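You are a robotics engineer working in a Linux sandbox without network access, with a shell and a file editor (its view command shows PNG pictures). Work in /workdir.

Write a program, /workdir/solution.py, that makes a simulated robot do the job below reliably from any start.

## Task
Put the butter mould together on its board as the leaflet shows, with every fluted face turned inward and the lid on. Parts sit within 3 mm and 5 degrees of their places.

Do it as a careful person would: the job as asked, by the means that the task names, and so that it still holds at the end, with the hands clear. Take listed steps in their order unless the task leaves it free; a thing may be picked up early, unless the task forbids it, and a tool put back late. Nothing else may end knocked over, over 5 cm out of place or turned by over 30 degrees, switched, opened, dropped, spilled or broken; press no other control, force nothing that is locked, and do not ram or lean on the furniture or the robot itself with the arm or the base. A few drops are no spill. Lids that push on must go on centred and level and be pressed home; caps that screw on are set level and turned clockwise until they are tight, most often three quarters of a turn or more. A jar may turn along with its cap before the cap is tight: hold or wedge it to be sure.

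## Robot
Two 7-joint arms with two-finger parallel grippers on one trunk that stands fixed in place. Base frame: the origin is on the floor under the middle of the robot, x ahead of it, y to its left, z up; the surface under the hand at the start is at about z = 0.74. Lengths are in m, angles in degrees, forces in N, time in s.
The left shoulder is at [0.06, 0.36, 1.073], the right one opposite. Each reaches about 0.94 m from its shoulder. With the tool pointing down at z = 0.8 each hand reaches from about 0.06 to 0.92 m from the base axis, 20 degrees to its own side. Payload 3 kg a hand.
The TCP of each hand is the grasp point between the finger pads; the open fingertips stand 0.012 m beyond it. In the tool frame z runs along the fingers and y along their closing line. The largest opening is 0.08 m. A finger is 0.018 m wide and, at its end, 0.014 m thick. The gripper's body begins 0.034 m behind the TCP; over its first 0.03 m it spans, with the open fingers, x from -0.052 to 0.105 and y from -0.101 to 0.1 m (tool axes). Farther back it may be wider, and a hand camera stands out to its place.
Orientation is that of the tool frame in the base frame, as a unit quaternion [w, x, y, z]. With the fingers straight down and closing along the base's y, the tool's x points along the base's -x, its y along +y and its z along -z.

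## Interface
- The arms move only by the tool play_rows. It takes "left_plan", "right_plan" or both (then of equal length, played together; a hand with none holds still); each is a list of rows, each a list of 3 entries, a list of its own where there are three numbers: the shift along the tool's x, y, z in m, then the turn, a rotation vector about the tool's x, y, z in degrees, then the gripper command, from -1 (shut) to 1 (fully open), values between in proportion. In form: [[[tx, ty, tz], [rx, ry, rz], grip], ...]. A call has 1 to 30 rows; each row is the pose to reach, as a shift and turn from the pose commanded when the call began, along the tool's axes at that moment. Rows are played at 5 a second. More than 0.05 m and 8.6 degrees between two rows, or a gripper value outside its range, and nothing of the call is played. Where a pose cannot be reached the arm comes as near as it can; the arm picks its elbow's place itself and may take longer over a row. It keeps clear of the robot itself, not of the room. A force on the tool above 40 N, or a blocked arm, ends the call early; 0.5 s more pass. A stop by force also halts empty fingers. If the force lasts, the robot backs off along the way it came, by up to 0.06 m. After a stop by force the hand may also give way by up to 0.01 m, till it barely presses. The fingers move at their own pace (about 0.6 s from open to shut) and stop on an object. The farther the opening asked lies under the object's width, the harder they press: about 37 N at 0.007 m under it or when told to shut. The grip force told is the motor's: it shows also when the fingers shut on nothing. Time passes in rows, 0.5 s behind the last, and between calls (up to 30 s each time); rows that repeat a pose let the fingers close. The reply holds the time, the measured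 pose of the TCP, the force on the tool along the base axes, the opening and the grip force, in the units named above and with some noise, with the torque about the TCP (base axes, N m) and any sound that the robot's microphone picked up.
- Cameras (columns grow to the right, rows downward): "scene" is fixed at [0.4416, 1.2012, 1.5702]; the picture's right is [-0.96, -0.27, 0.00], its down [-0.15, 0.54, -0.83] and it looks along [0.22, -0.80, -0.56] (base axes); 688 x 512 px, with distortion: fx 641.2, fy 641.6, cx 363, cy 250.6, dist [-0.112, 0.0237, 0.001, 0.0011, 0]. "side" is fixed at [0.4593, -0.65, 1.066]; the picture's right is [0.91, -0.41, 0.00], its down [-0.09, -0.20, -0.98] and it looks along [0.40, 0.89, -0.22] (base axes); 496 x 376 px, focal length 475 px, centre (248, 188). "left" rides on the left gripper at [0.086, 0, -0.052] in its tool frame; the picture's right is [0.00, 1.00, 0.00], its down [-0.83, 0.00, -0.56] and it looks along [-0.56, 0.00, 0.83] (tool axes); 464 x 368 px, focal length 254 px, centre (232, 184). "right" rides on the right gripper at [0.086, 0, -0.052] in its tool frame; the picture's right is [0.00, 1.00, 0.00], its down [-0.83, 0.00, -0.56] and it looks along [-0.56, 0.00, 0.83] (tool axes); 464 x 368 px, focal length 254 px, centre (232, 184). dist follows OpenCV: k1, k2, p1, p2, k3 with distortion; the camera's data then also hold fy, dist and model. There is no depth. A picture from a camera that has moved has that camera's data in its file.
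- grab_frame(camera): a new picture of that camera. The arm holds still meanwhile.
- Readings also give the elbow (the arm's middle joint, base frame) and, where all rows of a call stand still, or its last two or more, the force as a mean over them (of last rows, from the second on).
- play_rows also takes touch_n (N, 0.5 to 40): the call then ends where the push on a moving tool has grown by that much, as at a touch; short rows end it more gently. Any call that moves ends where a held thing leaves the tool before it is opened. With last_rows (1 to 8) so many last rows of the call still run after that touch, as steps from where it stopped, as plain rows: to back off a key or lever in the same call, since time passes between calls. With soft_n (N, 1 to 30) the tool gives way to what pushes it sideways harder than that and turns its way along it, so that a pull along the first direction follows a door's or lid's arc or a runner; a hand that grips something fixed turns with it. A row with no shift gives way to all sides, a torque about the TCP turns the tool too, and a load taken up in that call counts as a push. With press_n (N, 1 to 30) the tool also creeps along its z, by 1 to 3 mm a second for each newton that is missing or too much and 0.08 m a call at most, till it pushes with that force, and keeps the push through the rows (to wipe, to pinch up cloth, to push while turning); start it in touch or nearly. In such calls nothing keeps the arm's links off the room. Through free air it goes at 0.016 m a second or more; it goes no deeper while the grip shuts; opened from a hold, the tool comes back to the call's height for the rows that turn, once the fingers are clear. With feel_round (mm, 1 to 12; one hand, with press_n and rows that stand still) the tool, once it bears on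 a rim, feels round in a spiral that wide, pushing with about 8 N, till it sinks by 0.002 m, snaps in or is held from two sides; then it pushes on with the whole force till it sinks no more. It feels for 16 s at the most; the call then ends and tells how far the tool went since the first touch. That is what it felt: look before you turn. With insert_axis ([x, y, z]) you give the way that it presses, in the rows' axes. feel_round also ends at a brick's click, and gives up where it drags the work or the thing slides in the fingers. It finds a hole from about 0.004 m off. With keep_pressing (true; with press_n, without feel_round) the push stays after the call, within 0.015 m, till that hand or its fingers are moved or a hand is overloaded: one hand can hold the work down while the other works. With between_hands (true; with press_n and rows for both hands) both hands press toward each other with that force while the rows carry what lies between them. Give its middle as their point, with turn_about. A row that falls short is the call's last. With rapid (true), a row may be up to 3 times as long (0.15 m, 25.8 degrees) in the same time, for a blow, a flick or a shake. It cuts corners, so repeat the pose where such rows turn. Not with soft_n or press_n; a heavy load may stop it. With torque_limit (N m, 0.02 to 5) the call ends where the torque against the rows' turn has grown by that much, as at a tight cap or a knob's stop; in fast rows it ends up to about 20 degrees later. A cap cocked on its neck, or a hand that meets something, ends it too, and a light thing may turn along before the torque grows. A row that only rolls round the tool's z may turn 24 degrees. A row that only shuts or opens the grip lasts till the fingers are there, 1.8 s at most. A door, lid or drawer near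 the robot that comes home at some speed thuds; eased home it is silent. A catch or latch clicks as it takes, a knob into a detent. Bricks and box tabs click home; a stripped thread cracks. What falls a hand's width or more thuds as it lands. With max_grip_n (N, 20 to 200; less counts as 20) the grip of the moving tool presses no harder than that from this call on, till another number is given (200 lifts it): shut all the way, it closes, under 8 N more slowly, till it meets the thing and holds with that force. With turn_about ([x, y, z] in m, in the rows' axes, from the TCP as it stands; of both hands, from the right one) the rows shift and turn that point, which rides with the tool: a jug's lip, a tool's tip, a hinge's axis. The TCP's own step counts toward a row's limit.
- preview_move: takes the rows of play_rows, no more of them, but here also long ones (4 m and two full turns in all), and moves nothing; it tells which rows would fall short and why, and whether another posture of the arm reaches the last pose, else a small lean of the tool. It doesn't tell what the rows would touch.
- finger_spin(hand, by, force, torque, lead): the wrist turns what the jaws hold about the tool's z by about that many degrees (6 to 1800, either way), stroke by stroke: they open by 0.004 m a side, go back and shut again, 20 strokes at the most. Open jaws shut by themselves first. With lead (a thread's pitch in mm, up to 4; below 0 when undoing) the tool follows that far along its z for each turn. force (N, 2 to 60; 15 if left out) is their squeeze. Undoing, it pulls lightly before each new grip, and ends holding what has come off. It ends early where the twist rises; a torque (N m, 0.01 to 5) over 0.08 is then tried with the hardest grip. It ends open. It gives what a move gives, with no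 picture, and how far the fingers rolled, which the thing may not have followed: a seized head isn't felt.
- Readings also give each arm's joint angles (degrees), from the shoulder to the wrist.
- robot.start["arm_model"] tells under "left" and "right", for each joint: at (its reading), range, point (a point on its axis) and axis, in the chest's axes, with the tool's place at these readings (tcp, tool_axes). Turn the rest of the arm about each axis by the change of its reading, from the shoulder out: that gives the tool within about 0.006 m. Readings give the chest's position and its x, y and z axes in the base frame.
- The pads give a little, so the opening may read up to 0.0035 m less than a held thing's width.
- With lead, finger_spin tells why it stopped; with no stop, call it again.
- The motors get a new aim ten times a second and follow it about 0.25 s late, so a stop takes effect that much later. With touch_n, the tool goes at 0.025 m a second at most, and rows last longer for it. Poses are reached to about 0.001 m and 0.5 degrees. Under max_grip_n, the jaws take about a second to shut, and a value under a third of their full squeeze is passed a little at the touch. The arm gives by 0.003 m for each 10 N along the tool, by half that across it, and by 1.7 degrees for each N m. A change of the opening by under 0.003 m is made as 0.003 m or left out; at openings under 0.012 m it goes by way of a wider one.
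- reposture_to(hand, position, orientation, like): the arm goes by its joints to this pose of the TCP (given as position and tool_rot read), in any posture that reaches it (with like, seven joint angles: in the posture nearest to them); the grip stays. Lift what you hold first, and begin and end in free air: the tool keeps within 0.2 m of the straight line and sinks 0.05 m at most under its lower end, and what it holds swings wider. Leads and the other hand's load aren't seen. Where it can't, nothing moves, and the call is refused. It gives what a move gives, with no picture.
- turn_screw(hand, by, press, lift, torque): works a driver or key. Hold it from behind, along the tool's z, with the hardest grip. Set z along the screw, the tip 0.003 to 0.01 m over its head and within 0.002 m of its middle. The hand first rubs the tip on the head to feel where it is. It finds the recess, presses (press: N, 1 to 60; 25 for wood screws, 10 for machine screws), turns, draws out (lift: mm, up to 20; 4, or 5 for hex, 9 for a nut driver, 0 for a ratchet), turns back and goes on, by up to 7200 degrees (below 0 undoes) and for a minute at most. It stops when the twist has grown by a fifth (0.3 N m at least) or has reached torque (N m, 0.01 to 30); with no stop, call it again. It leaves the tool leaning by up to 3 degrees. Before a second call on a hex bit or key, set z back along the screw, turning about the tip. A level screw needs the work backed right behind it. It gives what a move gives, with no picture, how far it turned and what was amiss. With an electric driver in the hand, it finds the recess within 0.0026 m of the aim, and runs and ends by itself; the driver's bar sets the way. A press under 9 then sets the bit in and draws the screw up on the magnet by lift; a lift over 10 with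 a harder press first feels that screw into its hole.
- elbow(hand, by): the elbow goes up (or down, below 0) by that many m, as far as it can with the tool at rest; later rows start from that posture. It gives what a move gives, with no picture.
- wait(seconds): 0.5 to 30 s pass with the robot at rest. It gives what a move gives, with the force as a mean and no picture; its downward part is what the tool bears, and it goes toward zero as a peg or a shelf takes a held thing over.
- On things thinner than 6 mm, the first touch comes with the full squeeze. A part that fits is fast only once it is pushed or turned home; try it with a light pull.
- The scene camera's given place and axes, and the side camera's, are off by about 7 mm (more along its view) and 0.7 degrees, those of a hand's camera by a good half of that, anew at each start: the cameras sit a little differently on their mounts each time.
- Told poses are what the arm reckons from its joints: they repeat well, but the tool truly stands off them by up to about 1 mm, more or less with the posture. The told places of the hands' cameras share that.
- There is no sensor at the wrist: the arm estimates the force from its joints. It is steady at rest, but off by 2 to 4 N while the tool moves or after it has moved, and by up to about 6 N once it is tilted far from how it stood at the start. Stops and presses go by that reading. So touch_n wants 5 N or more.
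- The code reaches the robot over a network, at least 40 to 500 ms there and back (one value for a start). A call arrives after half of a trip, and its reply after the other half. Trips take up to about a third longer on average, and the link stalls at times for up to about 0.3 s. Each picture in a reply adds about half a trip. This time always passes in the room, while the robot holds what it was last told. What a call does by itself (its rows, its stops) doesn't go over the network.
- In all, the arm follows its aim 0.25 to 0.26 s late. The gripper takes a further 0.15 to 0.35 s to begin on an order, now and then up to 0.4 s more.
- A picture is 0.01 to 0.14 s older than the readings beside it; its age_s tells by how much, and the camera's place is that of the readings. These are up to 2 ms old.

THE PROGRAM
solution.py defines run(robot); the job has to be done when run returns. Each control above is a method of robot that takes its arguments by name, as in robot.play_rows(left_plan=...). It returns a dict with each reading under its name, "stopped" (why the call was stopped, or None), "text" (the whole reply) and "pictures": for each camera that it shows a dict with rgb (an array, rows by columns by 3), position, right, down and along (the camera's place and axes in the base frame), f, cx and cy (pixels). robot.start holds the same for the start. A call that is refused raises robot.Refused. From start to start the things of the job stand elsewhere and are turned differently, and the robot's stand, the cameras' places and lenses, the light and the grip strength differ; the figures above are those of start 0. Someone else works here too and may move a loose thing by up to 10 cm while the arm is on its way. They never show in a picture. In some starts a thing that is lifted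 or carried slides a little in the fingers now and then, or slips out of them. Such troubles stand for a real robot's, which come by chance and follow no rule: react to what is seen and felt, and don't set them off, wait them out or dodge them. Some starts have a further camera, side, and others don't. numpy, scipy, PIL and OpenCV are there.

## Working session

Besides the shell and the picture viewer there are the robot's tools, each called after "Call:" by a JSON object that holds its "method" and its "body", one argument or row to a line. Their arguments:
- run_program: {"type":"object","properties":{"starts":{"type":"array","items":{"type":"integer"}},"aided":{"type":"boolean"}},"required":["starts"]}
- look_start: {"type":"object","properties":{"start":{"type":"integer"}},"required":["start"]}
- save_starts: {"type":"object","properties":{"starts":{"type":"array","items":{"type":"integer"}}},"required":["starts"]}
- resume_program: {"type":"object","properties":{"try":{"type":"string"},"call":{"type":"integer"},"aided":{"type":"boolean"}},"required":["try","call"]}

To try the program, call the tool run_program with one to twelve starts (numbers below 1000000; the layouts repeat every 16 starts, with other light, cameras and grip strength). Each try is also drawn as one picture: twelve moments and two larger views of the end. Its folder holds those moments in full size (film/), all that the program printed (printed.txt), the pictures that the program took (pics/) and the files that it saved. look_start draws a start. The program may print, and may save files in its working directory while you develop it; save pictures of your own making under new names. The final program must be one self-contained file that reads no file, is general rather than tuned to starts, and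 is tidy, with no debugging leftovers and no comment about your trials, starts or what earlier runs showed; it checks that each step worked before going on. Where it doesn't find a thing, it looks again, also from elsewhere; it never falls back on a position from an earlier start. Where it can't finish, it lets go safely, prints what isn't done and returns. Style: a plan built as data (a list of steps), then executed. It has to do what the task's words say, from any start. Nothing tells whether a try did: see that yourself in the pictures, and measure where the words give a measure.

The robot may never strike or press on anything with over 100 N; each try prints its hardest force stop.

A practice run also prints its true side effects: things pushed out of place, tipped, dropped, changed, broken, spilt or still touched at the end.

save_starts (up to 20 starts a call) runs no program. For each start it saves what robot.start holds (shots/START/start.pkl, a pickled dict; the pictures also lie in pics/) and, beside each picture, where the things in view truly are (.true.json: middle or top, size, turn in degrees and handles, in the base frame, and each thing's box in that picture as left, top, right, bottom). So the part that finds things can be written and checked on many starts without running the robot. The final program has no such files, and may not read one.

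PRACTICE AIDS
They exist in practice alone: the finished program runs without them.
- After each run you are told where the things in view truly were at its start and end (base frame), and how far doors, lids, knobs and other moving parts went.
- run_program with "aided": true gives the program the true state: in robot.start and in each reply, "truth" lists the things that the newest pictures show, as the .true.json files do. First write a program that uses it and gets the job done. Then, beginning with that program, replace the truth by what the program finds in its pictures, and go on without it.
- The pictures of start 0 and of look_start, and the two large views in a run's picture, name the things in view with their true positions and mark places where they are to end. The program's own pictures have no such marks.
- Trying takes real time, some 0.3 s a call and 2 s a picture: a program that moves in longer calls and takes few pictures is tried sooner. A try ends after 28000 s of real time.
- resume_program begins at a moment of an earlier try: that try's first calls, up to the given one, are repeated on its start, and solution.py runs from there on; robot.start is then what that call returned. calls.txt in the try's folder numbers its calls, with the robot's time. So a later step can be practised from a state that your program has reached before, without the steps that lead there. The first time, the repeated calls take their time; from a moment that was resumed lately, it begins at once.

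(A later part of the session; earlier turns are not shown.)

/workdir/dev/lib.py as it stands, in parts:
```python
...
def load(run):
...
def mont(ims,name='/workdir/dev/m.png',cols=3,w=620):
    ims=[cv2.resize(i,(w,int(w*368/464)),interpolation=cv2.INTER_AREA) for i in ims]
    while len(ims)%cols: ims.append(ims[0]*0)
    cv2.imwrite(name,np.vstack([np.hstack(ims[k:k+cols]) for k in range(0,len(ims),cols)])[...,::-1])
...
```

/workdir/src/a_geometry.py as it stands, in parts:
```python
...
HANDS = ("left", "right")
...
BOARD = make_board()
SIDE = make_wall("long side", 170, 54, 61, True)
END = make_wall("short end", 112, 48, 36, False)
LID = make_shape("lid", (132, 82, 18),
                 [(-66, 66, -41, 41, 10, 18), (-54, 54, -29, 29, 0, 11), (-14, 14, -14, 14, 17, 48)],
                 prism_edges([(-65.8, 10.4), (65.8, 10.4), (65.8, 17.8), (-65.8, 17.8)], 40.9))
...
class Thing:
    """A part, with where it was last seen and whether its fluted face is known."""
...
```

```bash
cd /workdir && cat src/c_vision.py
```

```text
# ---------------------------------------------------------------- seeing

# How a thing may have moved: the spread of a twist (shift, turn) about a frame.
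Freedom = namedtuple("Freedom", "frame spread")
Outline = namedtuple("Outline", "points pixels normals outer rim")
MOUNT_SPREAD = np.array([3 * MM, 3 * MM, 6 * MM, 0.4, 0.4, 0.4])
POSTURE_SPREAD = np.array([0.4 * MM] * 3 + [0.05] * 3)
NOISE = np.random.default_rng(0)


def resting(thing, slack, angle):
    """The freedom to slide and turn on a level top."""
    return Freedom(shift(*thing.middle), np.array([slack, slack, 1e-6, 1e-4, 1e-4, angle]))


def lookup(image, pixels):
    """An image's values at (..., 2) pixel places; 0 outside it."""
    flat = pixels.reshape(-1, 2).astype(np.float32)
    padded = np.concatenate([flat, np.zeros((512 - len(flat) % 512, 2), np.float32)]).reshape(-1, 512, 2)
    values = cv2.remap(image, padded, None, cv2.INTER_LINEAR)
    return values.reshape((-1,) + image.shape[2:])[:len(flat)].reshape(pixels.shape[:-1] + image.shape[2:])


class Camera:
    """What has been learnt of a camera: how it sits on its mount, and the table's tone in it."""

    def __init__(self):
        self.mount, self.tones = np.eye(4), []


class View:
    """A picture with its camera's place. The solid 'hand' is the gripper that shows in it."""

    def __init__(self, camera, picture, hand):
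        self.camera, self.hand, self.nudge = camera, hand, np.eye(4)
        axes = np.stack([picture["right"], picture["down"], picture["along"]], 1)
        self.told = frame(Rotation.from_matrix(axes).as_matrix(), picture["position"])
        self.focal, self.centre = picture["f"], np.array([picture["cx"], picture["cy"]]) - 0.5
        rgb = np.asarray(picture["rgb"], np.float32)
        self.size = np.array(rgb.shape[1::-1])
        red, _, blue = cv2.split(cv2.GaussianBlur(rgb, (0, 0), 0.8))
        self.tone, self.light = np.log((red + 2) / (blue + 2)), rgb.mean(2)
        self.channels = np.dstack([rgb[..., 0] - rgb[..., 2], self.light]) * (100 / np.median(self.light))
        self.clear = ~self.cover(hand, 4)

    @property
    def pose(self):
        return self.told @ self.camera.mount @ self.nudge

    def project(self, points):
        local = carry_points(inv(self.pose), points)
        return local[..., :2] / np.maximum(local[..., 2:], 1e-3) * self.focal + self.centre

    def shows(self, pixels, border=3):
        return ((pixels >= border) & (pixels < self.size - 1 - border)).all(-1)

    def cover(self, solid, margin):
        """The pixels that a solid covers, with a margin."""
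        mask = np.zeros(self.size[::-1], np.uint8)
        for pose, half in zip(*solid):
            corners = self.project(carry_points(pose, grid(*[(-1, 1)] * 3).T * half))
            cv2.fillConvexPoly(mask, cv2.convexHull(np.clip(corners, -5e3, 5e3).round().astype(np.int32)), 1)
        return cv2.dilate(mask, np.ones((2 * margin + 1,) * 2, np.uint8)) > 0

    def note_table_tone(self):
        spots = self.project(grid(np.arange(0.45, 0.95, 0.01), np.arange(-0.45, 0.5, 0.01), [TABLE_Z]).T)
        spots = spots[lookup(self.clear.astype(np.float32), spots) > 0.5]
        self.camera.tones.append(np.percentile(lookup(self.tone, spots), 40))

    def wood(self):
        """1 where the picture shows wood, -1 where it shows the table, else 0."""
        tone = self.tone - np.median(self.camera.tones)
        return ((tone > 0.7) * 1.0 - (tone < 0.3)).astype(np.float32) * (self.clear & (self.light > 18))

    def outline(self, thing, others):
        """The samples on a thing's edges that should show. A normal is one step: a pixel, or more if near."""
        edges, eye = thing.shape.edges, self.pose[:3, 3]
        sight = carry_points(inv(thing.pose), eye[None]) - edges.points
        a, b = dot(edges.face_a, unit(sight)), dot(edges.face_b, unit(sight))
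        outer = np.where(edges.rim, a > 0, (a > 0) != (b > 0))
        crease = (np.minimum(a, b) > 0.2) & (norm(sight) < 0.13)
        outward = np.where(edges.rim[:, None], edges.face_b, edges.face_a + edges.face_b)
        points = carry_points(thing.pose, edges.points)
        pixels = self.project(points)
        run, out = (self.project(carry_points(thing.pose, edges.points + 0.1 * MM * way)) - pixels
                    for way in (edges.along, outward))
        normals = unit(run)[:, ::-1] * (1, -1)
        steps = np.maximum(1, 0.75 * MM * self.focal / norm(sight))
        normals *= np.where(dot(normals, out) < 0, -steps, steps)[:, None]
        keep = (outer | crease) & self.shows(pixels) & (abs(dot(edges.along, unit(sight))) < 0.97)
        front = Boxes.joined([self.hand, *[other.solid for other in others if other is not thing]])
        front = Boxes.joined([Boxes(front.poses, front.halves + 0.7 * MM), thing.solid])
        keep[keep] = ~front.hides(eye, points[keep])
        return Outline(points[keep], pixels[keep], normals[keep], outer[keep], edges.rim[keep])

    def edge_strength(self, outline, offsets):
        """How much of an edge lies at each offset along the samples' normals."""
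        normals = outline.normals[:, None, None]
        spots = (outline.pixels[:, None, None] + normals * offsets[:, None, None]
                 + normals[..., ::-1] * (1, -1) * np.array([-1.5, 0, 1.5])[:, None])
        drop = (lookup(self.channels, spots - normals) - lookup(self.channels, spots + normals)).mean(2)
        warm, light = drop[..., 0], drop[..., 1]
        light = np.where(outline.rim[:, None], np.maximum(light, 0), light)
        strength = np.where(outline.outer[:, None],
                            np.hypot(np.maximum(warm, 0), 0.6 * light) + 0.5 * np.minimum(warm, 0), 0.6 * abs(light))
        return np.maximum(strength, 0) * self.shows(spots[:, :, 1], 2)

    def nearest_edges(self, outline, reach):
        """For each sample: the offset of the edge nearby, in steps, and how far to trust it."""
        offsets = np.arange(-reach - 0.5, reach + 0.6, 0.25)
        strength = self.edge_strength(outline, offsets)
        peaks = (strength[:, 1:-1] >= strength[:, :-2]) & (strength[:, 1:-1] > strength[:, 2:])
        best = (peaks * strength[:, 1:-1] * np.exp(-0.5 * (offsets[1:-1] / reach) ** 2)).argmax(1)
        rows = np.arange(len(best))
        before, at, after = (strength[rows, best + k] for k in range(3))
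        offset = offsets[best + 1] + 0.125 * np.clip((before - after) / (before - 2 * at + after - 1e-6), -1, 1)
        return offset, peaks[rows, best] * np.clip((at - 5) / 20, 0, 1)

    def slopes(self, outline, about):
        """Steps that each sample moves along its normal for each unit of a twist about a frame."""
        local = carry_points(inv(self.pose), outline.points)
        across, depth = outline.normals / norm(outline.normals)[:, None] ** 2, local[:, 2:]
        pull = np.hstack([across, -dot(across, local[:, :2])[:, None] / depth]) * self.focal / depth
        pull = pull @ self.pose[:3, :3].T @ about[:3, :3]
        return np.hstack([pull, np.radians(np.cross(carry_points(inv(about), outline.points), pull))])


def displace(thing, about, six):
    thing.pose = about @ untwist(six) @ inv(about) @ thing.pose


def seek(views, thing, freedom, others):
    """Bring a thing's pose near the best match of its edges, anywhere within its freedom."""
    for scale in (1, 0.5, 0.25, 0.1):
        trials = NOISE.normal(size=(2500, 6)) * freedom.spread * scale
        trials[0] = 0
        score = -0.5 * (trials / freedom.spread) ** 2 @ np.full(6, 0.3)
        for view in views:
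            outline = view.outline(thing, others)
            if len(outline.points):
                moved = trials @ view.slopes(outline, freedom.frame).T
                reach = int(np.clip(3 * moved.std(), 3, 60))
                strength = np.minimum(view.edge_strength(outline, np.arange(-reach, reach + 1.0)) / 40, 1)
                strength = cv2.GaussianBlur(strength, (0, 1), max(0.5, reach / 14))
                index = np.clip(np.round(moved).astype(int) + reach, 0, 2 * reach)
                score += (strength / (strength.max() + 1e-6))[np.arange(len(strength)), index].sum(1)
        displace(thing, freedom.frame, trials[score.argmax()])


def fit(views, freedoms, others, calibrate=False, reaches=(3, 2, 1.5, 1.5)):
    """Fit the things' edges to the pictures; with calibrate, the cameras' mounts as well."""
    spreads = {thing: freedom.spread for thing, freedom in freedoms.items()}
    totals = {thing: np.zeros(6) for thing in freedoms}
    for view in views if calibrate else ():
        spreads[view], totals[view] = POSTURE_SPREAD, twist(view.nudge)
        spreads[view.camera], totals[view.camera] = MOUNT_SPREAD, twist(view.camera.mount)
    place = {key: slice(6 * i, 6 * i + 6) for i, key in enumerate(spreads)}
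    prior = np.concatenate(list(spreads.values())) ** -2.0
    for reach in reaches:
        slopes, offsets, trusts = [np.zeros((0, len(prior)))], [[]], [[]]
        for view, (thing, freedom) in product(views, freedoms.items()):
            outline = view.outline(thing, others)
            offset, trust = view.nearest_edges(outline, reach)
            rows = np.zeros((len(offset), len(prior)))
            rows[:, place[thing]] = view.slopes(outline, freedom.frame)
            if calibrate:
                rows[:, place[view]] = rows[:, place[view.camera]] = -view.slopes(outline, view.pose)
            slopes.append(rows), offsets.append(offset), trusts.append(trust * np.where(outline.outer, 1, 0.5))
        slopes, offsets, trusts = map(np.concatenate, (slopes, offsets, trusts))
        step, total = np.zeros(len(prior)), np.concatenate(list(totals.values()))
        for width in (reach, reach / 2, reach / 3):
            weighted = slopes.T * trusts / (1 + ((offsets - slopes @ step) / width) ** 2)
            step = np.linalg.solve(weighted @ slopes + np.diag(prior), weighted @ offsets - prior * total)
        for key, where in place.items():
            totals[key] = totals[key] + step[where]
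            if key in freedoms:
                displace(key, freedoms[key].frame, step[where])
            else:
                setattr(key, "nudge" if key in views else "mount", untwist(totals[key]))


def match(views, thing, others):
    """How well the pictures bear a thing's pose out (1 at best), and by how many samples."""
    hits = spills = count = 0
    for view in views:
        outline = view.outline(thing, others)
        offset, trust = view.nearest_edges(outline, 2)
        inside = lookup(view.wood(), outline.pixels - 2.5 * outline.normals)
        hits += ((abs(offset) < 1.1) * np.minimum(2 * trust, 1))[outline.outer].sum()
        spills += (inside[outline.outer] < -0.5).sum()
        count += outline.outer.sum()
    return (hits - 2 * spills) / max(count, 12), count


def settle(views, thing, freedom, others):
    """Seek and fit one thing. Returns its match."""
    seek(views, thing, freedom, others)
    fit(views, {thing: freedom}, others)
    return match(views, thing, others)[0]


def track(views, thing, freedom, others, enough=0.6):
    """Follow a thing that may have shifted. Returns whether it was found; if not, it stays as it was."""
    before = thing.pose
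    fit(views, {thing: freedom}, others)
    best = match(views, thing, others)[0], thing.pose
    for scale in (1, 3):
        if best[0] < 0.88:
            thing.pose = before
            quality = settle(views, thing, Freedom(freedom.frame, freedom.spread * scale), others)
            best = max(best, (quality - 0.02 * scale, thing.pose), key=lambda found: found[0])
    thing.pose = best[1] if best[0] > enough else before
    return best[0] > enough


def fluting(views, thing, others):
    """Above 0 where a wall's +y face shows flutes or its other face none; near 0 if unseen."""
    length, _, height = thing.shape.size
    half = length / 2 - 0.036
    verdict = 0
    for view, side in product(views, (1, -1)):
        local = grid(np.linspace(-half, half, 60), [side * 0.006], height - np.linspace(0.01, 0.03, 5)).T
        points = carry_points(thing.pose, local)
        pixels = view.project(points)
        pitch = norm(pixels[-5] - pixels[0]) / (2 * half) * 0.0087
        slant = side * unit(view.pose[:3, 3] - thing.middle) @ thing.pose[:3, 1]
        front = Boxes.joined([view.hand, *[other.solid for other in others if other is not thing]])
        seen = (view.shows(pixels) & ~front.hides(view.pose[:3, 3], points)).reshape(60, 5).all(0)
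        if slant < 0.3 or pitch < 3.5 or norm(pixels[4] - pixels[0]) < 4 or seen.sum() < 3:
            continue
        stripes = np.log(lookup(view.light, pixels).reshape(60, 5)[:, seen].mean(1) + 5)
        ripple = stripes - cv2.GaussianBlur(stripes[None], (0, 1), 0.005 / (2 * half / 59))[0]
        verdict += side * np.clip(np.log(np.median(abs(ripple)) / 0.03 + 1e-6), -1, 1)
    return verdict


# ---------------------------------------------------------------- finding

CELL = 0.0025
MAP_X, MAP_Y = np.arange(0.33, 1.12, CELL), np.arange(-0.65, 0.7, CELL)


def wood_map(views, woods, z):
    """For each cell of a level plane: near 1 if all views see wood there, below 0 if some see table."""
    cells = np.stack(np.broadcast_arrays(MAP_X[:, None], MAP_Y, z), -1)
    seen = np.array([lookup(wood, view.project(cells)) for view, wood in zip(views, woods)])
    wood, table = np.maximum(seen, 0).sum(0), np.maximum(-seen, 0).sum(0)
    return (wood - 2.5 * table) / (wood + table + 1)


def rectangles(level, length, width, count):
    """The places (x, y, yaw) where a rectangle of wood fits a map best."""
    radius = int(np.hypot(length, width) / 2 / CELL) + 6
    x, y = np.mgrid[-radius:radius + 1, -radius:radius + 1] * CELL
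    yaws, scores = np.arange(0, 180, 4), []
    for yaw in np.radians(yaws):
        beyond = np.maximum(abs(x * np.cos(yaw) + y * np.sin(yaw)) - length / 2,
                            abs(y * np.cos(yaw) - x * np.sin(yaw)) - width / 2)
        inside, ring = beyond < 0, (beyond > 0.002) & (beyond < 0.012)
        scores.append(cv2.filter2D(level, -1, (inside / inside.sum() - 0.5 * ring / ring.sum()).astype(np.float32)))
    best, which = np.max(scores, 0), np.argmax(scores, 0)
    for _ in range(count):
        i, j = np.unravel_index(best.argmax(), best.shape)
        if best[i, j] > 0.15:
            yield MAP_X[i], MAP_Y[j], yaws[which[i, j]]
        best[max(i - 8, 0):i + 9, max(j - 8, 0):j + 9] = -1


def find_on_table(views, shape, known):
    """Guesses at a part that rests on the table, from the wood that the known things don't explain."""
    woods = [view.wood() for view in views]
    for view, wood in zip(views, woods):
        wood[view.cover(Boxes.joined(thing.solid for thing in known), 2) & (wood > 0)] = 0
    for rest in np.concatenate(rests(shape)):
        length, width, top = abs(rest[:3, :3]) @ shape.size
        for x, y, yaw in rectangles(wood_map(views, woods, TABLE_Z + top), length, width, 3):
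            yield Thing(shape, shift(x, y, TABLE_Z) @ turn(z=yaw) @ rest)


def find_leaflet(views):
    """The leaflet's frame, from its white border against the table; None if it isn't seen."""
    along = np.linspace(-0.2, 0.2, 15)
    rim = [(0, y, 0) for y in along] + [(0, y, z) for y in (-0.21, 0.21) for z in (0.02, 0.04, 0.06, 0.08)]
    inward = [(0, 0, 1)] * 15 + [(0, -y, 0) for y in (-1, 1) for _ in range(4)]
    whites = [np.where(view.clear & (view.wood() < 1), view.light / np.median(view.light), 0) for view in views]
    tables = [(view.wood() < 0) * np.clip(4 - 2.5 * white, 0, 1) for view, white in zip(views, whites)]
    whites = [np.clip(2.5 * white - 3, 0, 1) for white in whites]

    def border(poses, inside, outside):
        paper, beside = (carry_points(poses @ LEAFLET_LEAN, rim + np.multiply(inward, step))
                         for step in (inside, -outside))
        return sum((lookup(white, view.project(paper)) * lookup(table, view.project(beside))).sum(1)
                   for view, white, table in zip(views, whites, tables))

    x, y, yaw = grid(np.arange(0.75, 1.15, 0.008), np.arange(-0.45, 0.45, 0.015), np.arange(-30, 31, 3))
    poses = shift(x, y, TABLE_Z) @ turn(z=yaw)
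    score = border(poses, 0.007, 0.015)
    if score.max() < 20:
        return None
    x, y, yaw = grid(np.arange(-0.02, 0.021, 0.002), np.arange(-0.02, 0.021, 0.002), np.arange(-4, 4.1, 0.5))
    poses = poses[score.argmax()] @ shift(x, y) @ turn(z=yaw)
    return poses[sum(border(poses, step, step) for step in (0.002, 0.004, 0.008)).argmax()]
```

```bash
cd /workdir && cat src/d_planning.py src/e_bench.py
```

```text
# ---------------------------------------------------------------- planning

APPROACH = shift(z=-0.07)  # the hand comes and goes along its fingers

# Tool poses in a part's frame. A skew (lean, swing) is a misalignment that the closing jaws take out.
Grasps = namedtuple("Grasps", "tools costs width skews")
Holds = namedtuple("Holds", "arm thing tools reaches costs width")
Move = namedtuple("Move", "cost arm thing tool reach width goal")


def make_grasps(shape, pads, costs, width, leans=(0,), swings=(0,)):
    tools = pads @ POINT_DOWN @ shift(z=-PAD)
    sound = np.isfinite(costs) & (HAND_BODY.at(tools).gap(shape.solid) > 3 * MM)
    return Grasps(tools[sound], costs[sound], width, grid(leans, swings).T)


def wall_grasps(shape, notch_x, notch_roll):
    """A wall by its two faces, from either long edge; and by its two long edges, from either face."""
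    height, tilts = shape.size[2], np.arange(-10, 61, 5)
    along, depth, tilt, flip, roll = grid(np.arange(-44, 45, 5.5), (9, 13), tilts, (0, 180), (0, 180))
    pads = (shift(z=height / 2) @ turn(x=roll) @ turn(z=flip) @ shift(along * MM, 0, height / 2 - depth * MM)
            @ turn(y=tilt))
    costs = abs(along + 5.5) / 20 + abs(tilt - 10) / 25 + (13 - depth) / 8
    costs[(roll == notch_roll) & (abs(along) > notch_x - 15)] = np.inf
    yield make_grasps(shape, pads, costs, 0.012, (0, 10, -10, 20, -20, 30, -30), (0, 15, -15, 30, -30))
    along, rise, tilt, flip, roll = grid(np.arange(-45, 46, 9), (2, 4, 6, 8), tilts, (0, 180), (90, -90))
    pads = shift(z=height / 2) @ turn(x=roll) @ turn(z=flip) @ shift(along * MM, 0, rise * MM) @ turn(y=tilt)
    costs = np.where(abs(along) > notch_x - 15, np.inf, 1 + rise / 3 + abs(tilt) / 50)
    yield make_grasps(shape, pads, costs, height, swings=(0, 12, -12))


def lid_grasps():
    """The lid by its knob."""
    heading, tilt = grid(np.arange(0, 360, 10), np.arange(0, 51, 5))
    yield make_grasps(LID, shift(z=0.04) @ turn(z=heading) @ turn(y=tilt), tilt / 20, 0.028)


GRASPS = {SIDE: [*wall_grasps(SIDE, 61, 0)], END: [*wall_grasps(END, 36, 180)], LID: [*lid_grasps()]}


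def wide(width):
    """The opening for coming over a part."""
    return min(width + 0.03, 0.08)


def slack(width):
    """The opening for letting go of it."""
    return min(width + 0.012, 0.08)


def work_cost(arm, tools, opening, obstacles, costs):
    """Add what it costs to work at each tool pose, for want of reach and of room."""
    costs = np.where(tools[:, 2, 2] < -0.45, costs, np.inf)
    for pose in (tools, tools @ APPROACH, shift(z=0.06) @ tools):
        open_ = np.isfinite(costs)
        costs[open_] += arm.strain(pose[open_])
    for pose in (tools, tools @ shift(z=-0.025)):
        open_ = np.isfinite(costs)
        gap = arm.clearance(pose[open_], opening, obstacles)
        costs[open_] += np.where(gap > 1.5 * MM, 2 * np.clip(1 - gap / 0.012, 0, 1) ** 2, np.inf)
    return costs


def find_holds(arm, thing, grasps, obstacles):
    """The grasps that an arm can get on a thing as it lies, each with the tool pose to reach for."""
    around, square = Boxes.joined([obstacles, thing.solid]), thing.pose @ grasps.tools
    pads = frame(position=(square @ shift(z=PAD))[:, :3, 3])
    level = unit(np.cross(square[:, :3, 1], (0, 0, 1)))
    best, reaches = np.full(len(square), np.inf), square.copy()
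    for lean, swing in grasps.skews:
        tools = pads @ turn(z=swing) @ turn(*lean * level.T) @ inv(pads) @ square
        price = abs(lean) / 6 + abs(swing) / 10
        costs = work_cost(arm, tools, wide(grasps.width), around, np.where(best > price + 1, price, np.inf))
        reaches[costs < best], best = tools[costs < best], np.minimum(best, costs)
    got = np.isfinite(best)
    return Holds(arm, thing, grasps.tools[got], inv(thing.pose) @ reaches[got], (best + grasps.costs)[got],
                 grasps.width)


def cheapest(moves):
    return min(filter(None, moves), key=lambda move: move.cost, default=None)


def best_move(all_holds, goals, obstacles):
    """The cheapest move with any of the holds to any of the goals, or None."""
    moves = []
    for (arm, thing, tools, reaches, costs, width), goal in product(all_holds, goals):
        costs = work_cost(arm, goal @ tools, slack(width), obstacles, costs)
        if np.isfinite(costs).any():
            best = costs.argmin()
            moves.append(Move(costs[best], arm, thing, tools[best], reaches[best], width, goal))
    return cheapest(moves)


def lowest_heights(arm, way, obstacles):
    """Heights along a way at which the hand and its load pass just clear of everything, with easy slopes."""
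    heights = np.arange(TABLE_Z + (0.04 if arm.held else 0.14), 1.12, 0.01)
    needed = np.full(len(way), np.inf)
    for height in heights:
        blocked = np.isinf(needed)
        poses = shift(z=height - way[blocked, 2, 3]) @ way[blocked]
        gap = arm.clearance(poses, max(arm.width, arm.opening), obstacles)
        if arm.held:
            gap = np.minimum(gap, arm.held.shape.solid.at(poses @ arm.in_hand).gap(obstacles))
        needed[blocked] = np.where(gap > 0.014, height, np.inf)
    needed[[0, -1]] = np.maximum(needed[[0, -1]], way[[0, -1], 2, 3])
    rows = np.arange(len(way))
    return (needed - 0.02 * np.maximum(abs(rows[:, None] - rows) - 1, 0)).max(1)


def find_route(arm, goal, obstacles):
    """Poses that take the hand to the goal: directly, or else by way of a nearer place."""
    start, pace = arm.pose, 0.022 if arm.held else 0.035
    between = arm.shoulder + 0.85 * ((start + goal)[:3, 3] / 2 - arm.shoulder)
    for detour in [[], *[[shift(*between) @ turn(z=heading) @ POINT_DOWN] for heading in (0, 90, -90, 180)]]:
        stops = [start, *detour, goal]
        for long_ways in product((False, True), repeat=len(stops) - 1):
            way = np.concatenate([stops[:1], *map(glide, stops, stops[1:], long_ways, repeat(pace))])
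            if arm.posture(way[1:])[2].min() < 3:
                continue
            heights = lowest_heights(arm, way, obstacles)
            if np.isfinite(heights).all():
                way[:, 2, 3] = heights if arm.held else np.maximum(heights, way[:, 2, 3])
                _, reach, angle = arm.posture(way[1:])
                if reach.min() > -0.004 and angle.min() > 3:
                    return np.concatenate([glide(start, way[0]), way[1:], glide(way[-1], goal)])
    raise Trouble(f"no way was found for the {arm.name} hand")


def viewpoint(arm, target, heading, obstacles):
    """The cost and the tool pose of a good slanting look at a point, near the heading given."""
    swing, dip, distance = grid(range(-40, 41, 20), (45, 55, 65, 75), (0.18, 0.22, 0.27, 0.32))
    tools = (shift(*target) @ turn(z=heading + swing) @ POINT_DOWN @ turn(y=dip - 90) @ shift(z=-distance)
             @ inv(CAMERA))
    costs = arm.strain(tools) + abs(abs(swing) - 20) / 20 + abs(dip - 55) / 15 + distance / 0.05
    costs[(arm.clearance(tools, 0.08, obstacles) < 0.02) | (tools[:, 2, 3] < TABLE_Z + 0.12)] = np.inf
    return costs.min(), tools[costs.argmin()]


# ---------------------------------------------------------------- the bench

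# Survey poses: x, y toward the arm's own side, heading, and the lean of the fingers.
SURVEYS = (((0.70, 0.42, -40, 15), (0.79, 0.25, -120, 10), (0.66, 0.08, 0, 15)),
           ((0.60, 0.40, -60, 5), (0.74, 0.12, -150, 5), (0.58, 0.00, -20, 10)))


class Bench:
    """The table as the robot knows it, and the looking that keeps this knowledge fresh."""

    def __init__(self, robot):
        link = Link(robot)
        self.arms = [Arm(link, name) for name in HANDS]
        self.things, self.views, self.furniture, self.busy = [], [], TABLE, None

    @property
    def board(self):
        return next(thing for thing in self.things if thing.shape is BOARD)

    def obstacles(self, but=None):
        return Boxes.joined([self.furniture, *[thing.solid for thing in self.things if thing is not but]])

    def seat_of(self, thing):
        """The seat that a thing sits in, the right way round, or None."""
        for seat in SEATS.get(thing.shape, ()):
            ideal = Thing(thing.shape, self.board.pose @ seat)
            if thing.faced and norm(thing.middle - ideal.middle) < 2.5 * MM and apart(thing.pose, ideal.pose)[1] < 4:
                return seat
        return None

    def seated(self):
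        held = [arm.held for arm in self.arms]
        return [thing for thing in self.things if self.seat_of(thing) is not None and thing not in held]

    def travel(self, arm, goal):
        """Bring a hand to a pose, with the other one out of the way."""
        for other in self.arms:
            if other is not arm and self.busy is not arm:
                self.park(other)
        self.busy = arm
        arm.follow(find_route(arm, goal, self.obstacles(arm.held)))

    def park(self, arm):
        rest = shift(0.45, arm.side * 0.55, 1.05) @ POINT_DOWN
        if apart(arm.pose, rest)[0] > 0.02:
            arm.follow(find_route(arm, rest, self.obstacles(arm.held)))

    def survey(self):
        """Look the table over with both hands, from elsewhere too if a part is not found."""
        views = []
        for poses in SURVEYS:
            for arm in sorted(self.arms, key=lambda arm: arm is not self.busy):
                arm.opening = 0.08
                for x, y, heading, lean in poses:
                    place = shift(x, arm.side * y, 1.04) @ turn(z=arm.side * heading)
                    self.travel(arm, place @ POINT_DOWN @ turn(y=lean))
                    views.append(arm.look())
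                    views[-1].note_table_tone()
            if self.furniture is TABLE and (leaflet := find_leaflet(views)) is not None:
                self.furniture = Boxes.joined([TABLE, LEAFLET.at(leaflet)])
            missing = self.find_things(views)
            if not missing:
                break
        else:
            raise Trouble("not found: " + ", ".join(shape.name for shape in missing))
        self.views = views

    def find_things(self, views):
        """Keep the things that are still in their places and search for the rest. Returns what is missing."""
        before = self.things
        self.things = [thing for thing in before if track(views, thing, resting(thing, MM, 1), before, 0.7)]
        missing = list(PARTS)
        for thing in self.things:
            missing.remove(thing.shape)
        for shape in missing[:]:
            guesses = [(settle(views, guess, resting(guess, 0.005, 3), self.things), guess)
                       for guess in find_on_table(views, shape, self.things)]
            guesses = [found for found in guesses if found[1].solid.gap(self.obstacles()) > -3 * MM]
            if not guesses:
                continue
            things = [*self.things, max(guesses, key=lambda found: found[0])[1]]
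            if not before:
                fit(views, {thing: resting(thing, 0.01, 3) for thing in things}, things, True, (8, 6, 4, 2, 1.5))
            if match(views, things[-1], things)[0] > 0.66:
                self.things = things
                missing.remove(shape)
        return missing

    def face(self, thing):
        """Find out which face of a wall is fluted, by closer looks if the survey doesn't show it."""
        if thing.faced:
            return
        verdict = fluting(self.views, thing, self.things)
        for side in (1, -1):
            if abs(verdict) < 0.8:
                view = self.look_at(thing.middle, bearing(-side * thing.pose[:3, 1]))
                if view and track([view], thing, resting(thing, 2 * MM, 2), self.things):
                    verdict += fluting([view], thing, self.things)
        if abs(verdict) >= 0.8:
            thing.pose, thing.faced = thing.pose @ turn(z=0 if verdict > 0 else 180), True

    def look_at(self, target, heading):
        """A slanting picture of a point, by the hand that gets there best; None if neither does."""
        options = [(*viewpoint(arm, target, heading, self.obstacles()), arm) for arm in self.arms]
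        cost, tool, arm = min(options, key=lambda option: option[0] + 3 * (option[2] is not self.busy))
        if not np.isfinite(cost):
            return None
        arm.opening = 0.08
        self.travel(arm, tool)
        return arm.look()

    def track_mould(self, views):
        """Follow the board together with what is seated on it."""
        members = [self.board, *self.seated()]
        mould, before = merged(members), self.board.pose
        others = [thing for thing in self.things if thing not in members]
        if not track(views, mould, resting(mould, 1.5 * MM, 1), others, 0.5):
            raise Trouble("the board is not where it was")
        for thing in members:
            thing.pose = mould.pose @ inv(before) @ thing.pose

    def track_held(self, arm, view):
        """Measure how a part lies in the fingers."""
        play = (3 * MM, 0.4 * MM, 3 * MM, 2, 4, 3) if arm.held.shape is LID else (3 * MM, 0.3 * MM, 3 * MM, 0.3, 4, 0.3)
        was = arm.held.pose
        if not track([view], arm.held, Freedom(arm.pose @ shift(z=PAD), np.array(play)), self.things, 0.5):
            raise Trouble(f"the {arm.held.shape.name} is not seen in the fingers")
        arm.in_hand = inv(arm.pose) @ arm.held.pose
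        print("HELD", (twist(inv(was) @ arm.held.pose) * ([1e3] * 3 + [1] * 3)).round(1), end=" ")
```

```bash
cd /workdir && cat src/f_work.py; cat dev/build.sh dev/lib.py dev/replay.py dev/hook.py dev/dropdata.py dev/calls.py
```

```text
# ---------------------------------------------------------------- the work

def into_groove(toward):
    """A long side's way into its groove: one corner first, then up against the walls, then upright."""
    sx, sy = np.where(toward[:2] < 0, -1, 1)
    corner = shift(sx * 0.085, sy * 0.006)
    stages = ((-2.5, -2.5, 12, 2, 10), (-2.5, -2.5, 3.8, 2, 10), (1.5, 1, 3.3, 2, 10), (1.3, 0.5, 1, 2, 6),
              (1, 0.5, 0.5, 0, 3), (0.7, 0.5, -1.5, 0, 0))
    return [corner @ shift(sx * x * MM, sy * y * MM, z * MM) @ turn(-sy * roll, sx * pitch) @ inv(corner)
            for x, y, z, pitch, roll in stages]


def straight_down(depth):
    return lambda toward: [shift(z=depth + 0.006), shift(z=-0.003)]


# A step is done when so many parts of its shape are seated. Its entry gives the part's poses
# on the way in, from the seat.
Step = namedtuple("Step", "task shape count entry")
PLAN = (
    Step("stand the first long side in its groove", SIDE, 1, into_groove),
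    Step("stand the second long side in its groove", SIDE, 2, into_groove),
    Step("lap the first short end over the sides", END, 1, straight_down(0.048)),
    Step("lap the second short end over the sides", END, 2, straight_down(0.048)),
    Step("put the lid on", LID, 1, straight_down(0.01)),
)
MOST_MOVES = 24
STOP_COST = 15


class Fitter(Bench):
    """Carries out the plan's steps."""

    def steps_left(self):
        shapes = [thing.shape for thing in self.seated()]
        return [step for step in PLAN if shapes.count(step.shape) < step.count]

    def advance(self, step):
        """Make one move: a part into its seat for this step, or else into a handier place."""
        seated = self.seated()
        loose = [thing for thing in self.things if thing.shape is not BOARD and thing not in seated]
        strays = sorted((thing for thing in loose if not thing.on_table), key=lambda thing: -thing.middle[2])
        for things in [*[[stray] for stray in strays], [thing for thing in loose if thing.shape is step.shape]]:
            for thing in things:
                self.face(thing)
            seats = [self.board.pose @ seat for seat in SEATS[step.shape] if things[0].shape is step.shape
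                     and not any(seat is self.seat_of(thing) for thing in seated)]
            move = cheapest(self.choose(thing, seats, rests(thing.shape), self.obstacles(thing)) for thing in things)
            if move:
                break
        else:
            raise Trouble(f"no grasp was found for a {step.shape.name}")
        print("MOVE", move.arm.name, move.thing.shape.name, round(move.cost, 1), move.width, end=" ")
        self.take(move)
        if any(move.goal is seat for seat in seats):
            self.seat(move.arm, inv(self.board.pose) @ move.goal, step.entry)
            self.inspect(move.thing)
        else:
            print("STAGE", move.goal[:3, 2].round())
            self.set_down(move.arm, move.goal)

    def choose(self, thing, seats, kinds_of_rest, obstacles, tries=10):
        """The first move of the best way to a seat, with stops on the table if need be; or None."""
        holds = [find_holds(arm, thing, grasps, obstacles) for arm in self.arms for grasps in GRASPS[thing.shape]]
        move = best_move(holds, seats, obstacles) if thing.faced else None
        for kind, kind_of_rest in enumerate(kinds_of_rest):
            if move:
                break
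            options = []
            for first in islice(self.moves_aside(holds, kind_of_rest, obstacles), tries):
                rested = Thing(thing.shape, first.goal, faced=True)
                onward = self.choose(rested, seats, kinds_of_rest[:kind], obstacles, 2) if seats or kind else first
                if onward:
                    options.append(first._replace(cost=first.cost + onward.cost + STOP_COST))
            move = cheapest(options)
        return move

    def moves_aside(self, holds, kind_of_rest, obstacles):
        """Moves to open spots of the table, those near both the part and the board first."""
        thing = holds[0].thing
        x, y, yaw = grid(np.arange(0.45, 0.8, 0.05), np.arange(-0.45, 0.46, 0.05), range(0, 360, 30))
        spots = ((shift(x, y, TABLE_Z) @ turn(z=yaw))[:, None] @ kind_of_rest).reshape(-1, 4, 4)
        room = Boxes(thing.shape.solid.poses, thing.shape.solid.halves + 0.04)
        spots = spots[room.at(shift(z=0.041) @ spots).gap(obstacles) > 0]
        way = sum(norm(spots[:, :3, 3] - place) for place in (thing.middle, self.board.middle, (0.5, 0, TABLE_Z)))
        for spot in spots[np.argsort(way + NOISE.normal(0, 0.06, len(way)))[:60]]:
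            if move := best_move(holds, [spot], obstacles):
                yield move

    def take(self, move):
        """Come over a part, make sure of it by eye, grip it and lift it."""
        arm, thing = move.arm, move.thing
        arm.opening = wide(move.width)
        self.travel(arm, thing.pose @ move.reach @ APPROACH)
        for _ in range(3):
            if not track([arm.look()], thing, resting(thing, 2 * MM, 2), self.things, 0.5):
                raise Trouble(f"the {thing.shape.name} is not where it was")
            reach = thing.pose @ move.reach
            distance, angle = apart(arm.pose, reach)
            if distance < 2.5 * MM and angle < 3:
                break
            if arm.feel(reach @ shift(z=-min(distance, 0.04)), reach):
                raise Trouble(f"the {arm.name} hand touched something on its way to the {thing.shape.name}")
        arm.grip(0)
        if not -0.004 < arm.width - move.width < 0.002:
            raise Trouble(f"the fingers closed to {arm.width / MM:.0f} mm on the {thing.shape.name}")
        arm.held, arm.in_hand = thing, inv(move.tool)
        arm.follow(glide(arm.pose, shift(z=0.015) @ arm.pose))

    def seat(self, arm, seat, entry):
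        """Bring the held part into its seat, pushing gently, and let go."""
        thing = arm.held
        way_in = seat @ entry((inv(self.board.pose @ seat) @ [*arm.shoulder, 1])[:3])
        above = shift(z=way_in[0, 2, 3] + 0.008 - seat[2, 3]) @ seat
        for _ in range(4):
            self.travel(arm, self.board.pose @ above @ inv(arm.in_hand))
            view = arm.look()
            self.track_held(arm, view)
            self.track_mould([view])
            first, *rest = self.board.pose @ way_in @ inv(arm.in_hand)
            arm.follow(glide(arm.pose, first))
            touched = arm.feel(*rest, force=10)
            error = twist(inv(self.board.pose @ seat) @ thing.pose)
            print("SEAT", touched, (error * ([1e3] * 3 + [1] * 3)).round(1)[:3], end=" ")
            if error[2] < 1.8 * MM and norm(error[3:]) < 3:
                return self.let_go(arm)
            arm.follow(glide(arm.pose, shift(z=above[2, 3] - seat[2, 3] - error[2]) @ arm.pose))
        raise Trouble(f"the {thing.shape.name} did not go into its seat")

    def set_down(self, arm, spot):
        """Stand the held part on the table."""
        thing = arm.held
        self.travel(arm, shift(z=0.02) @ spot @ inv(arm.in_hand))
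        self.track_held(arm, arm.look())
        arm.feel(*shift(z=[0.008, -0.002]) @ spot @ inv(arm.in_hand), force=6)
        self.let_go(arm)
        thing.pose = spot

    def let_go(self, arm):
        arm.held = None
        arm.grip(max(arm.opening, slack(arm.width)))
        arm.follow(glide(arm.pose, arm.pose @ APPROACH))

    def inspect(self, thing):
        """Check by eye that a part sits in its seat, with its flutes inward."""
        facing = bearing(-thing.pose[:3, 1])
        view = self.look_at(thing.middle, facing) or self.look_at(thing.middle, facing + 180)
        if not view:
            raise Trouble(f"the {thing.shape.name} could not be looked at")
        self.track_mould([view])
        found = track([view], thing, Freedom(thing.pose, np.array([MM, MM, 2 * MM, 2, 1, 1])), self.things, 0.5)
        if thing.shape is not LID and fluting([view], thing, self.things) < -0.5:
            thing.pose = thing.pose @ turn(z=180)
        print("INSPECT", [(twist(inv(self.board.pose @ seat) @ thing.pose) * ([1e3] * 3 + [1] * 3)).round(1)[:3] for seat in SEATS[thing.shape] if apart(self.board.pose @ seat, thing.pose)[1] < 90], round(match([view], thing, self.things)[0], 2))
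        if not found or self.seat_of(thing) is None:
            raise Trouble(f"the {thing.shape.name} does not sit right")

    def free_hands(self):
        """Put down what is still held and back away."""
        for arm in self.arms:
            if arm.held:
                thing, tools = arm.held, inv(arm.in_hand)[None]
                holds = [Holds(arm, thing, tools, tools, np.zeros(1), arm.width)]
                move = next((move for kind in rests(thing.shape)
                             for move in self.moves_aside(holds, kind, self.obstacles(thing))), None)
                if move:
                    self.travel(arm, shift(z=0.02) @ move.goal @ tools[0])
                arm.feel(shift(z=TABLE_Z - arm.pose[2, 3]) @ arm.pose, force=6)
            if arm.pose[2, 3] < TABLE_Z + 0.2:
                self.let_go(arm)


def run(robot):
    fitter, shaken = Fitter(robot), True
    for _ in range(MOST_MOVES):
        try:
            if shaken:
                fitter.free_hands()
                fitter.survey()
            shaken = False
            if not fitter.steps_left():
                break
            fitter.advance(fitter.steps_left()[0])
        except Trouble as trouble:
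            print(f"Looking again: {trouble}.")
            shaken = True
    fitter.free_hands()
    for arm in fitter.arms:
        fitter.park(arm)
    for step in fitter.steps_left():
        print(f"Not done: {step.task}.")
#!/bin/sh
cd /workdir
if [ "$1" = final ]; then cat src/[a-z]_*.py > solution.py; else cat src/[a-z]_*.py dev/hook.py > solution.py; fi
python3 -m pyflakes solution.py 2>/dev/null; python3 -c "import ast;ast.parse(open('/workdir/solution.py').read())"; wc -l solution.py
import pickle,glob,json,time,sys,os
SRC=''.join(open(f).read() for f in sorted(glob.glob('/workdir/src/[a-z]_*.py')))
exec(compile(SRC,'src','exec'))
np.set_printoptions(suppress=True,linewidth=170,precision=3)
def load(run):
    log,dbg=pickle.load(open(run+'/log.pkl','rb'))
    class R: start=log[0][2]
    L=Link(R); A={h:Arm(L,h) for h in HANDS}; C={h:Camera() for h in HANDS}; V=[]
    for i,(n,k,r) in enumerate(log[1:]):
        L.readings.update(r)
        if n=='grab_frame' and k['camera'] in C:
            c=k['camera']; v=View(C[c],r['pictures'][c],fingers(A[c].width).at(A[c].pose)); v.rgb=r['pictures'][c]['rgb']; v.tool=A[c].pose; v.call=i+1; v.name=c; v.truth=r.get('truth'); V.append(v)
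    return log,dbg,A,C,V
def draw(v,things,sc=2):
    im=cv2.resize(v.rgb,None,fx=sc,fy=sc,interpolation=cv2.INTER_CUBIC)
    for t in things:
        o=v.outline(t,things); off,tr=v.nearest_edges(o,2)
        for p,ou,f,w in zip(o.pixels,o.outer,off,tr):
            col=((0,255,0) if ou else (0,200,255)) if abs(f)<1.1 and w>.2 else (255,0,0)
            cv2.circle(im,tuple(((p+.5)*sc*8-4).astype(int)),11,col,-1,cv2.LINE_AA,3)
    return im
def mont(ims,name='/workdir/dev/m.png',cols=3,w=620):
    ims=[cv2.resize(i,(w,int(w*368/464)),interpolation=cv2.INTER_AREA) for i in ims]
    while len(ims)%cols: ims.append(ims[0]*0)
    cv2.imwrite(name,np.vstack([np.hstack(ims[k:k+cols]) for k in range(0,len(ims),cols)])[...,::-1])
NAMES={'mould board':BOARD,'long mould side':SIDE,'short mould end':END,'mould lid':LID}
def truth(s):
    return [Thing(NAMES[t['name']],shift(*t['centre'][:2],.74)@turn(z=t['yaw'])) for t in json.load(open(f'/workdir/shots/{s%16}/pics/000_scene.true.json'))['things'] if t['name'] in NAMES]
exec(open('/workdir/dev/lib.py').read())
class Done(Exception): pass
def replay(run,upto=None,src=None):
    """Run the program against a recorded log; returns the fitter at the point where the log ends."""
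    log,_=pickle.load(open(run+'/log.pkl','rb'))
    class R:
        start=log[0][2]; i=0
        class Refused(Exception): pass
        def __getattr__(s,name):
            def f(**k):
                s.i+=1
                if s.i>=len(log) or (upto and s.i>upto): raise Done
                n,k0,r=log[s.i]
                if n!=name: print('diverged at',s.i,n,name); raise Done
                return r
            return f
    return R(),log
_look=Arm.look
SEEN=[]
def look(self):
    v=_look(self); v.rgb=self.link.readings['pictures'][self.name]['rgb']; v.call=self.link.robot.i; SEEN.append(v); return v
Arm.look=look


# ---- development recorder (not part of the final program)
import pickle as _pickle, time as _time
_run = run
class _Rec:
    def __init__(s, robot):
        s._r = robot; s.start = robot.start; s.Refused = robot.Refused; s.log = [('start', {}, robot.start)]
    def __getattr__(s, name):
        f = getattr(s._r, name)
        def g(**k):
            r = f(**k); s.log.append((name, k, r)); return r
        return g
def run(robot):
    rec = _Rec(robot); globals()['_REC'] = rec
    try:
        _run(rec)
    finally:
        for _, _, r in rec.log:
            for p in r.get('pictures', {}).values():
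                p = p
        _pickle.dump((rec.log, globals().get('_DBG')), open('log.pkl', 'wb'))


# ---- dev: let a part go in mid-carry, then record pictures
def run(robot):
    rng=np.random.default_rng(int(robot.start['pictures']['left']['rgb'].sum()))
    K=int(rng.choice([1,2,2,3,3,4,4,5,5])); frac=rng.uniform(.55,1); count=[0]; where=[None]
    follow=Arm.follow
    def f(self,poses):
        if self.held and len(poses)>8:
            count[0]+=1
            if count[0]==K:
                n=int(frac*len(poses)); rows=self.rows(poses[:n+2])
                head=max(0,n+2-22)
                if head:
                    self.play(poses[:head][:22]); 
                    if head>22: self.play(poses[22:head])
                    rows=self.rows(poses[head:n+2])
                for r in rows[self.name+'_plan'][-4:]: r[2]=(self.width+.008)/.04-1
                self.link.call('play_rows',**rows); self.opening=self.width
                self.held.pose=self.pose@self.in_hand; self.held=None
                raise Trouble(f'SIM DROP carry {K} at {frac:.2f}')
        follow(self,poses)
    Arm.follow=f
    F=Fitter(robot); F.survey()
    try:
        while F.steps_left(): F.advance(F.steps_left()[0])
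    except Trouble as t: print(t)
    p=F.busy.pose[:3,3].copy(); p[2]=.77
    globals()['_DBG']=dict(things=[(t.shape.name,t.pose,t.faced) for t in F.things],mounts={a.name:a.camera.mount for a in F.arms},tones={a.name:a.camera.tones for a in F.arms},call=len(_REC.log),p=p,furniture=tuple(F.furniture))
    F.free_hands()
    for arm in sorted(F.arms,key=lambda a:a is not F.busy):
        arm.opening=.08
        for x,y,heading,lean in SURVEYS[0]:
            F.travel(arm,shift(x,arm.side*y,1.04)@turn(z=arm.side*heading)@POINT_DOWN@turn(y=lean)); arm.look()
    for h in (0,120,-120):
        F.look_at(p,h)
import pickle,sys,numpy as np
log,_=pickle.load(open(sys.argv[1]+'/log.pkl','rb'))
a,b=(int(x) for x in sys.argv[2:4]) if len(sys.argv)>3 else (1,len(log))
for i,(n,k,r) in list(enumerate(log))[a:b]:
    if n=='grab_frame': print(i,'pic',k['camera']); continue
    h='left' if 'left_plan' in k or k.get('hand')=='left' else 'right'
    rows=k.get(h+'_plan',[])
    print(i,n,h,len(rows),{x:y for x,y in k.items() if 'plan' not in x},'t',r.get('time'),r.get(h+'_position'),'w',r.get(h+'_width'),'F',r.get(h+'_force'),'J',np.round(r.get(h+'_joint angles',[0])).astype(int).tolist(),r.get('stopped') or '', r.get('sound') or '')
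```

```bash
cd /workdir && cat > dev/dd.py <<'EOF'
exec(open('/workdir/dev/lib.py').read())
BYNAME={s.name:s for s in (BOARD,SIDE,END,LID)}
def drop(n):
    log,dbg,A,C,V=load(f'/workdir/runs/012_start{n}')
    for h in HANDS: C[h].mount=dbg['mounts'][h]; C[h].tones=list(dbg['tones'][h])
    things=[Thing(BYNAME[s],p,f) for s,p,f in dbg['things']]
    V=[v for v in V if v.call>=dbg['call']]
    return things,V,dbg
EOF
cat > dev/x.py <<'EOF'
exec(open('/workdir/dev/dd.py').read())
ims=[]
for n in (16,19,22,25,27,21):
    things,V,dbg=drop(n)
    print(n,len(V),dbg['p'])
    ims+= [v.rgb for v in (V[2],V[-3],V[-1])]
mont(ims,cols=3,w=464)
EOF
OMP_NUM_THREADS=1 python3 dev/x.py; ls runs/012_start16; tail -30 runs/012_start16/printed.txt
```

```text
16 9 [0.731 0.198 0.77 ]
19 9 [0.736 0.002 0.77 ]
22 9 [0.697 0.094 0.77 ]
25 9 [0.662 0.17  0.77 ]
27 9 [0.608 0.108 0.77 ]
21 9 [0.696 0.098 0.77 ]
calls.txt
film
film.png
log.pkl
pics
printed.txt
solution.py
MOVE left long side 0.0 0.012 HELD [-1.  -0.5  1.   0.1 -0.3  0.2] SEAT False [0.1 0.4 0.9] INSPECT [array([ 0.3, -0.3, -0.1])] 0.94
MOVE left long side 3.5 0.012 HELD [ 1.2  0.  -0.2  0.  -0.3  0.1] SEAT False [ 0.9  0.2 -0. ] INSPECT [array([0.7, 0.4, 0.2])] 0.93
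MOVE left short end 0.0 0.012 HELD [ 0.3 -0.2 -0.1  0.   0.  -0. ] SEAT False [-0.4 -0.6 -0.2] INSPECT [array([-0.6, -0.4,  0.3])] 0.81
MOVE left short end 13.4 0.012 HELD [ 1.8  0.6  0.7 -0.1 -0.8  0.2] SEAT True [0.1 0.4 1.3] INSPECT [array([0.1, 0.1, 0. ])] 0.83
MOVE left lid 0.0 0.028 SIM DROP carry 5 at 0.96
```

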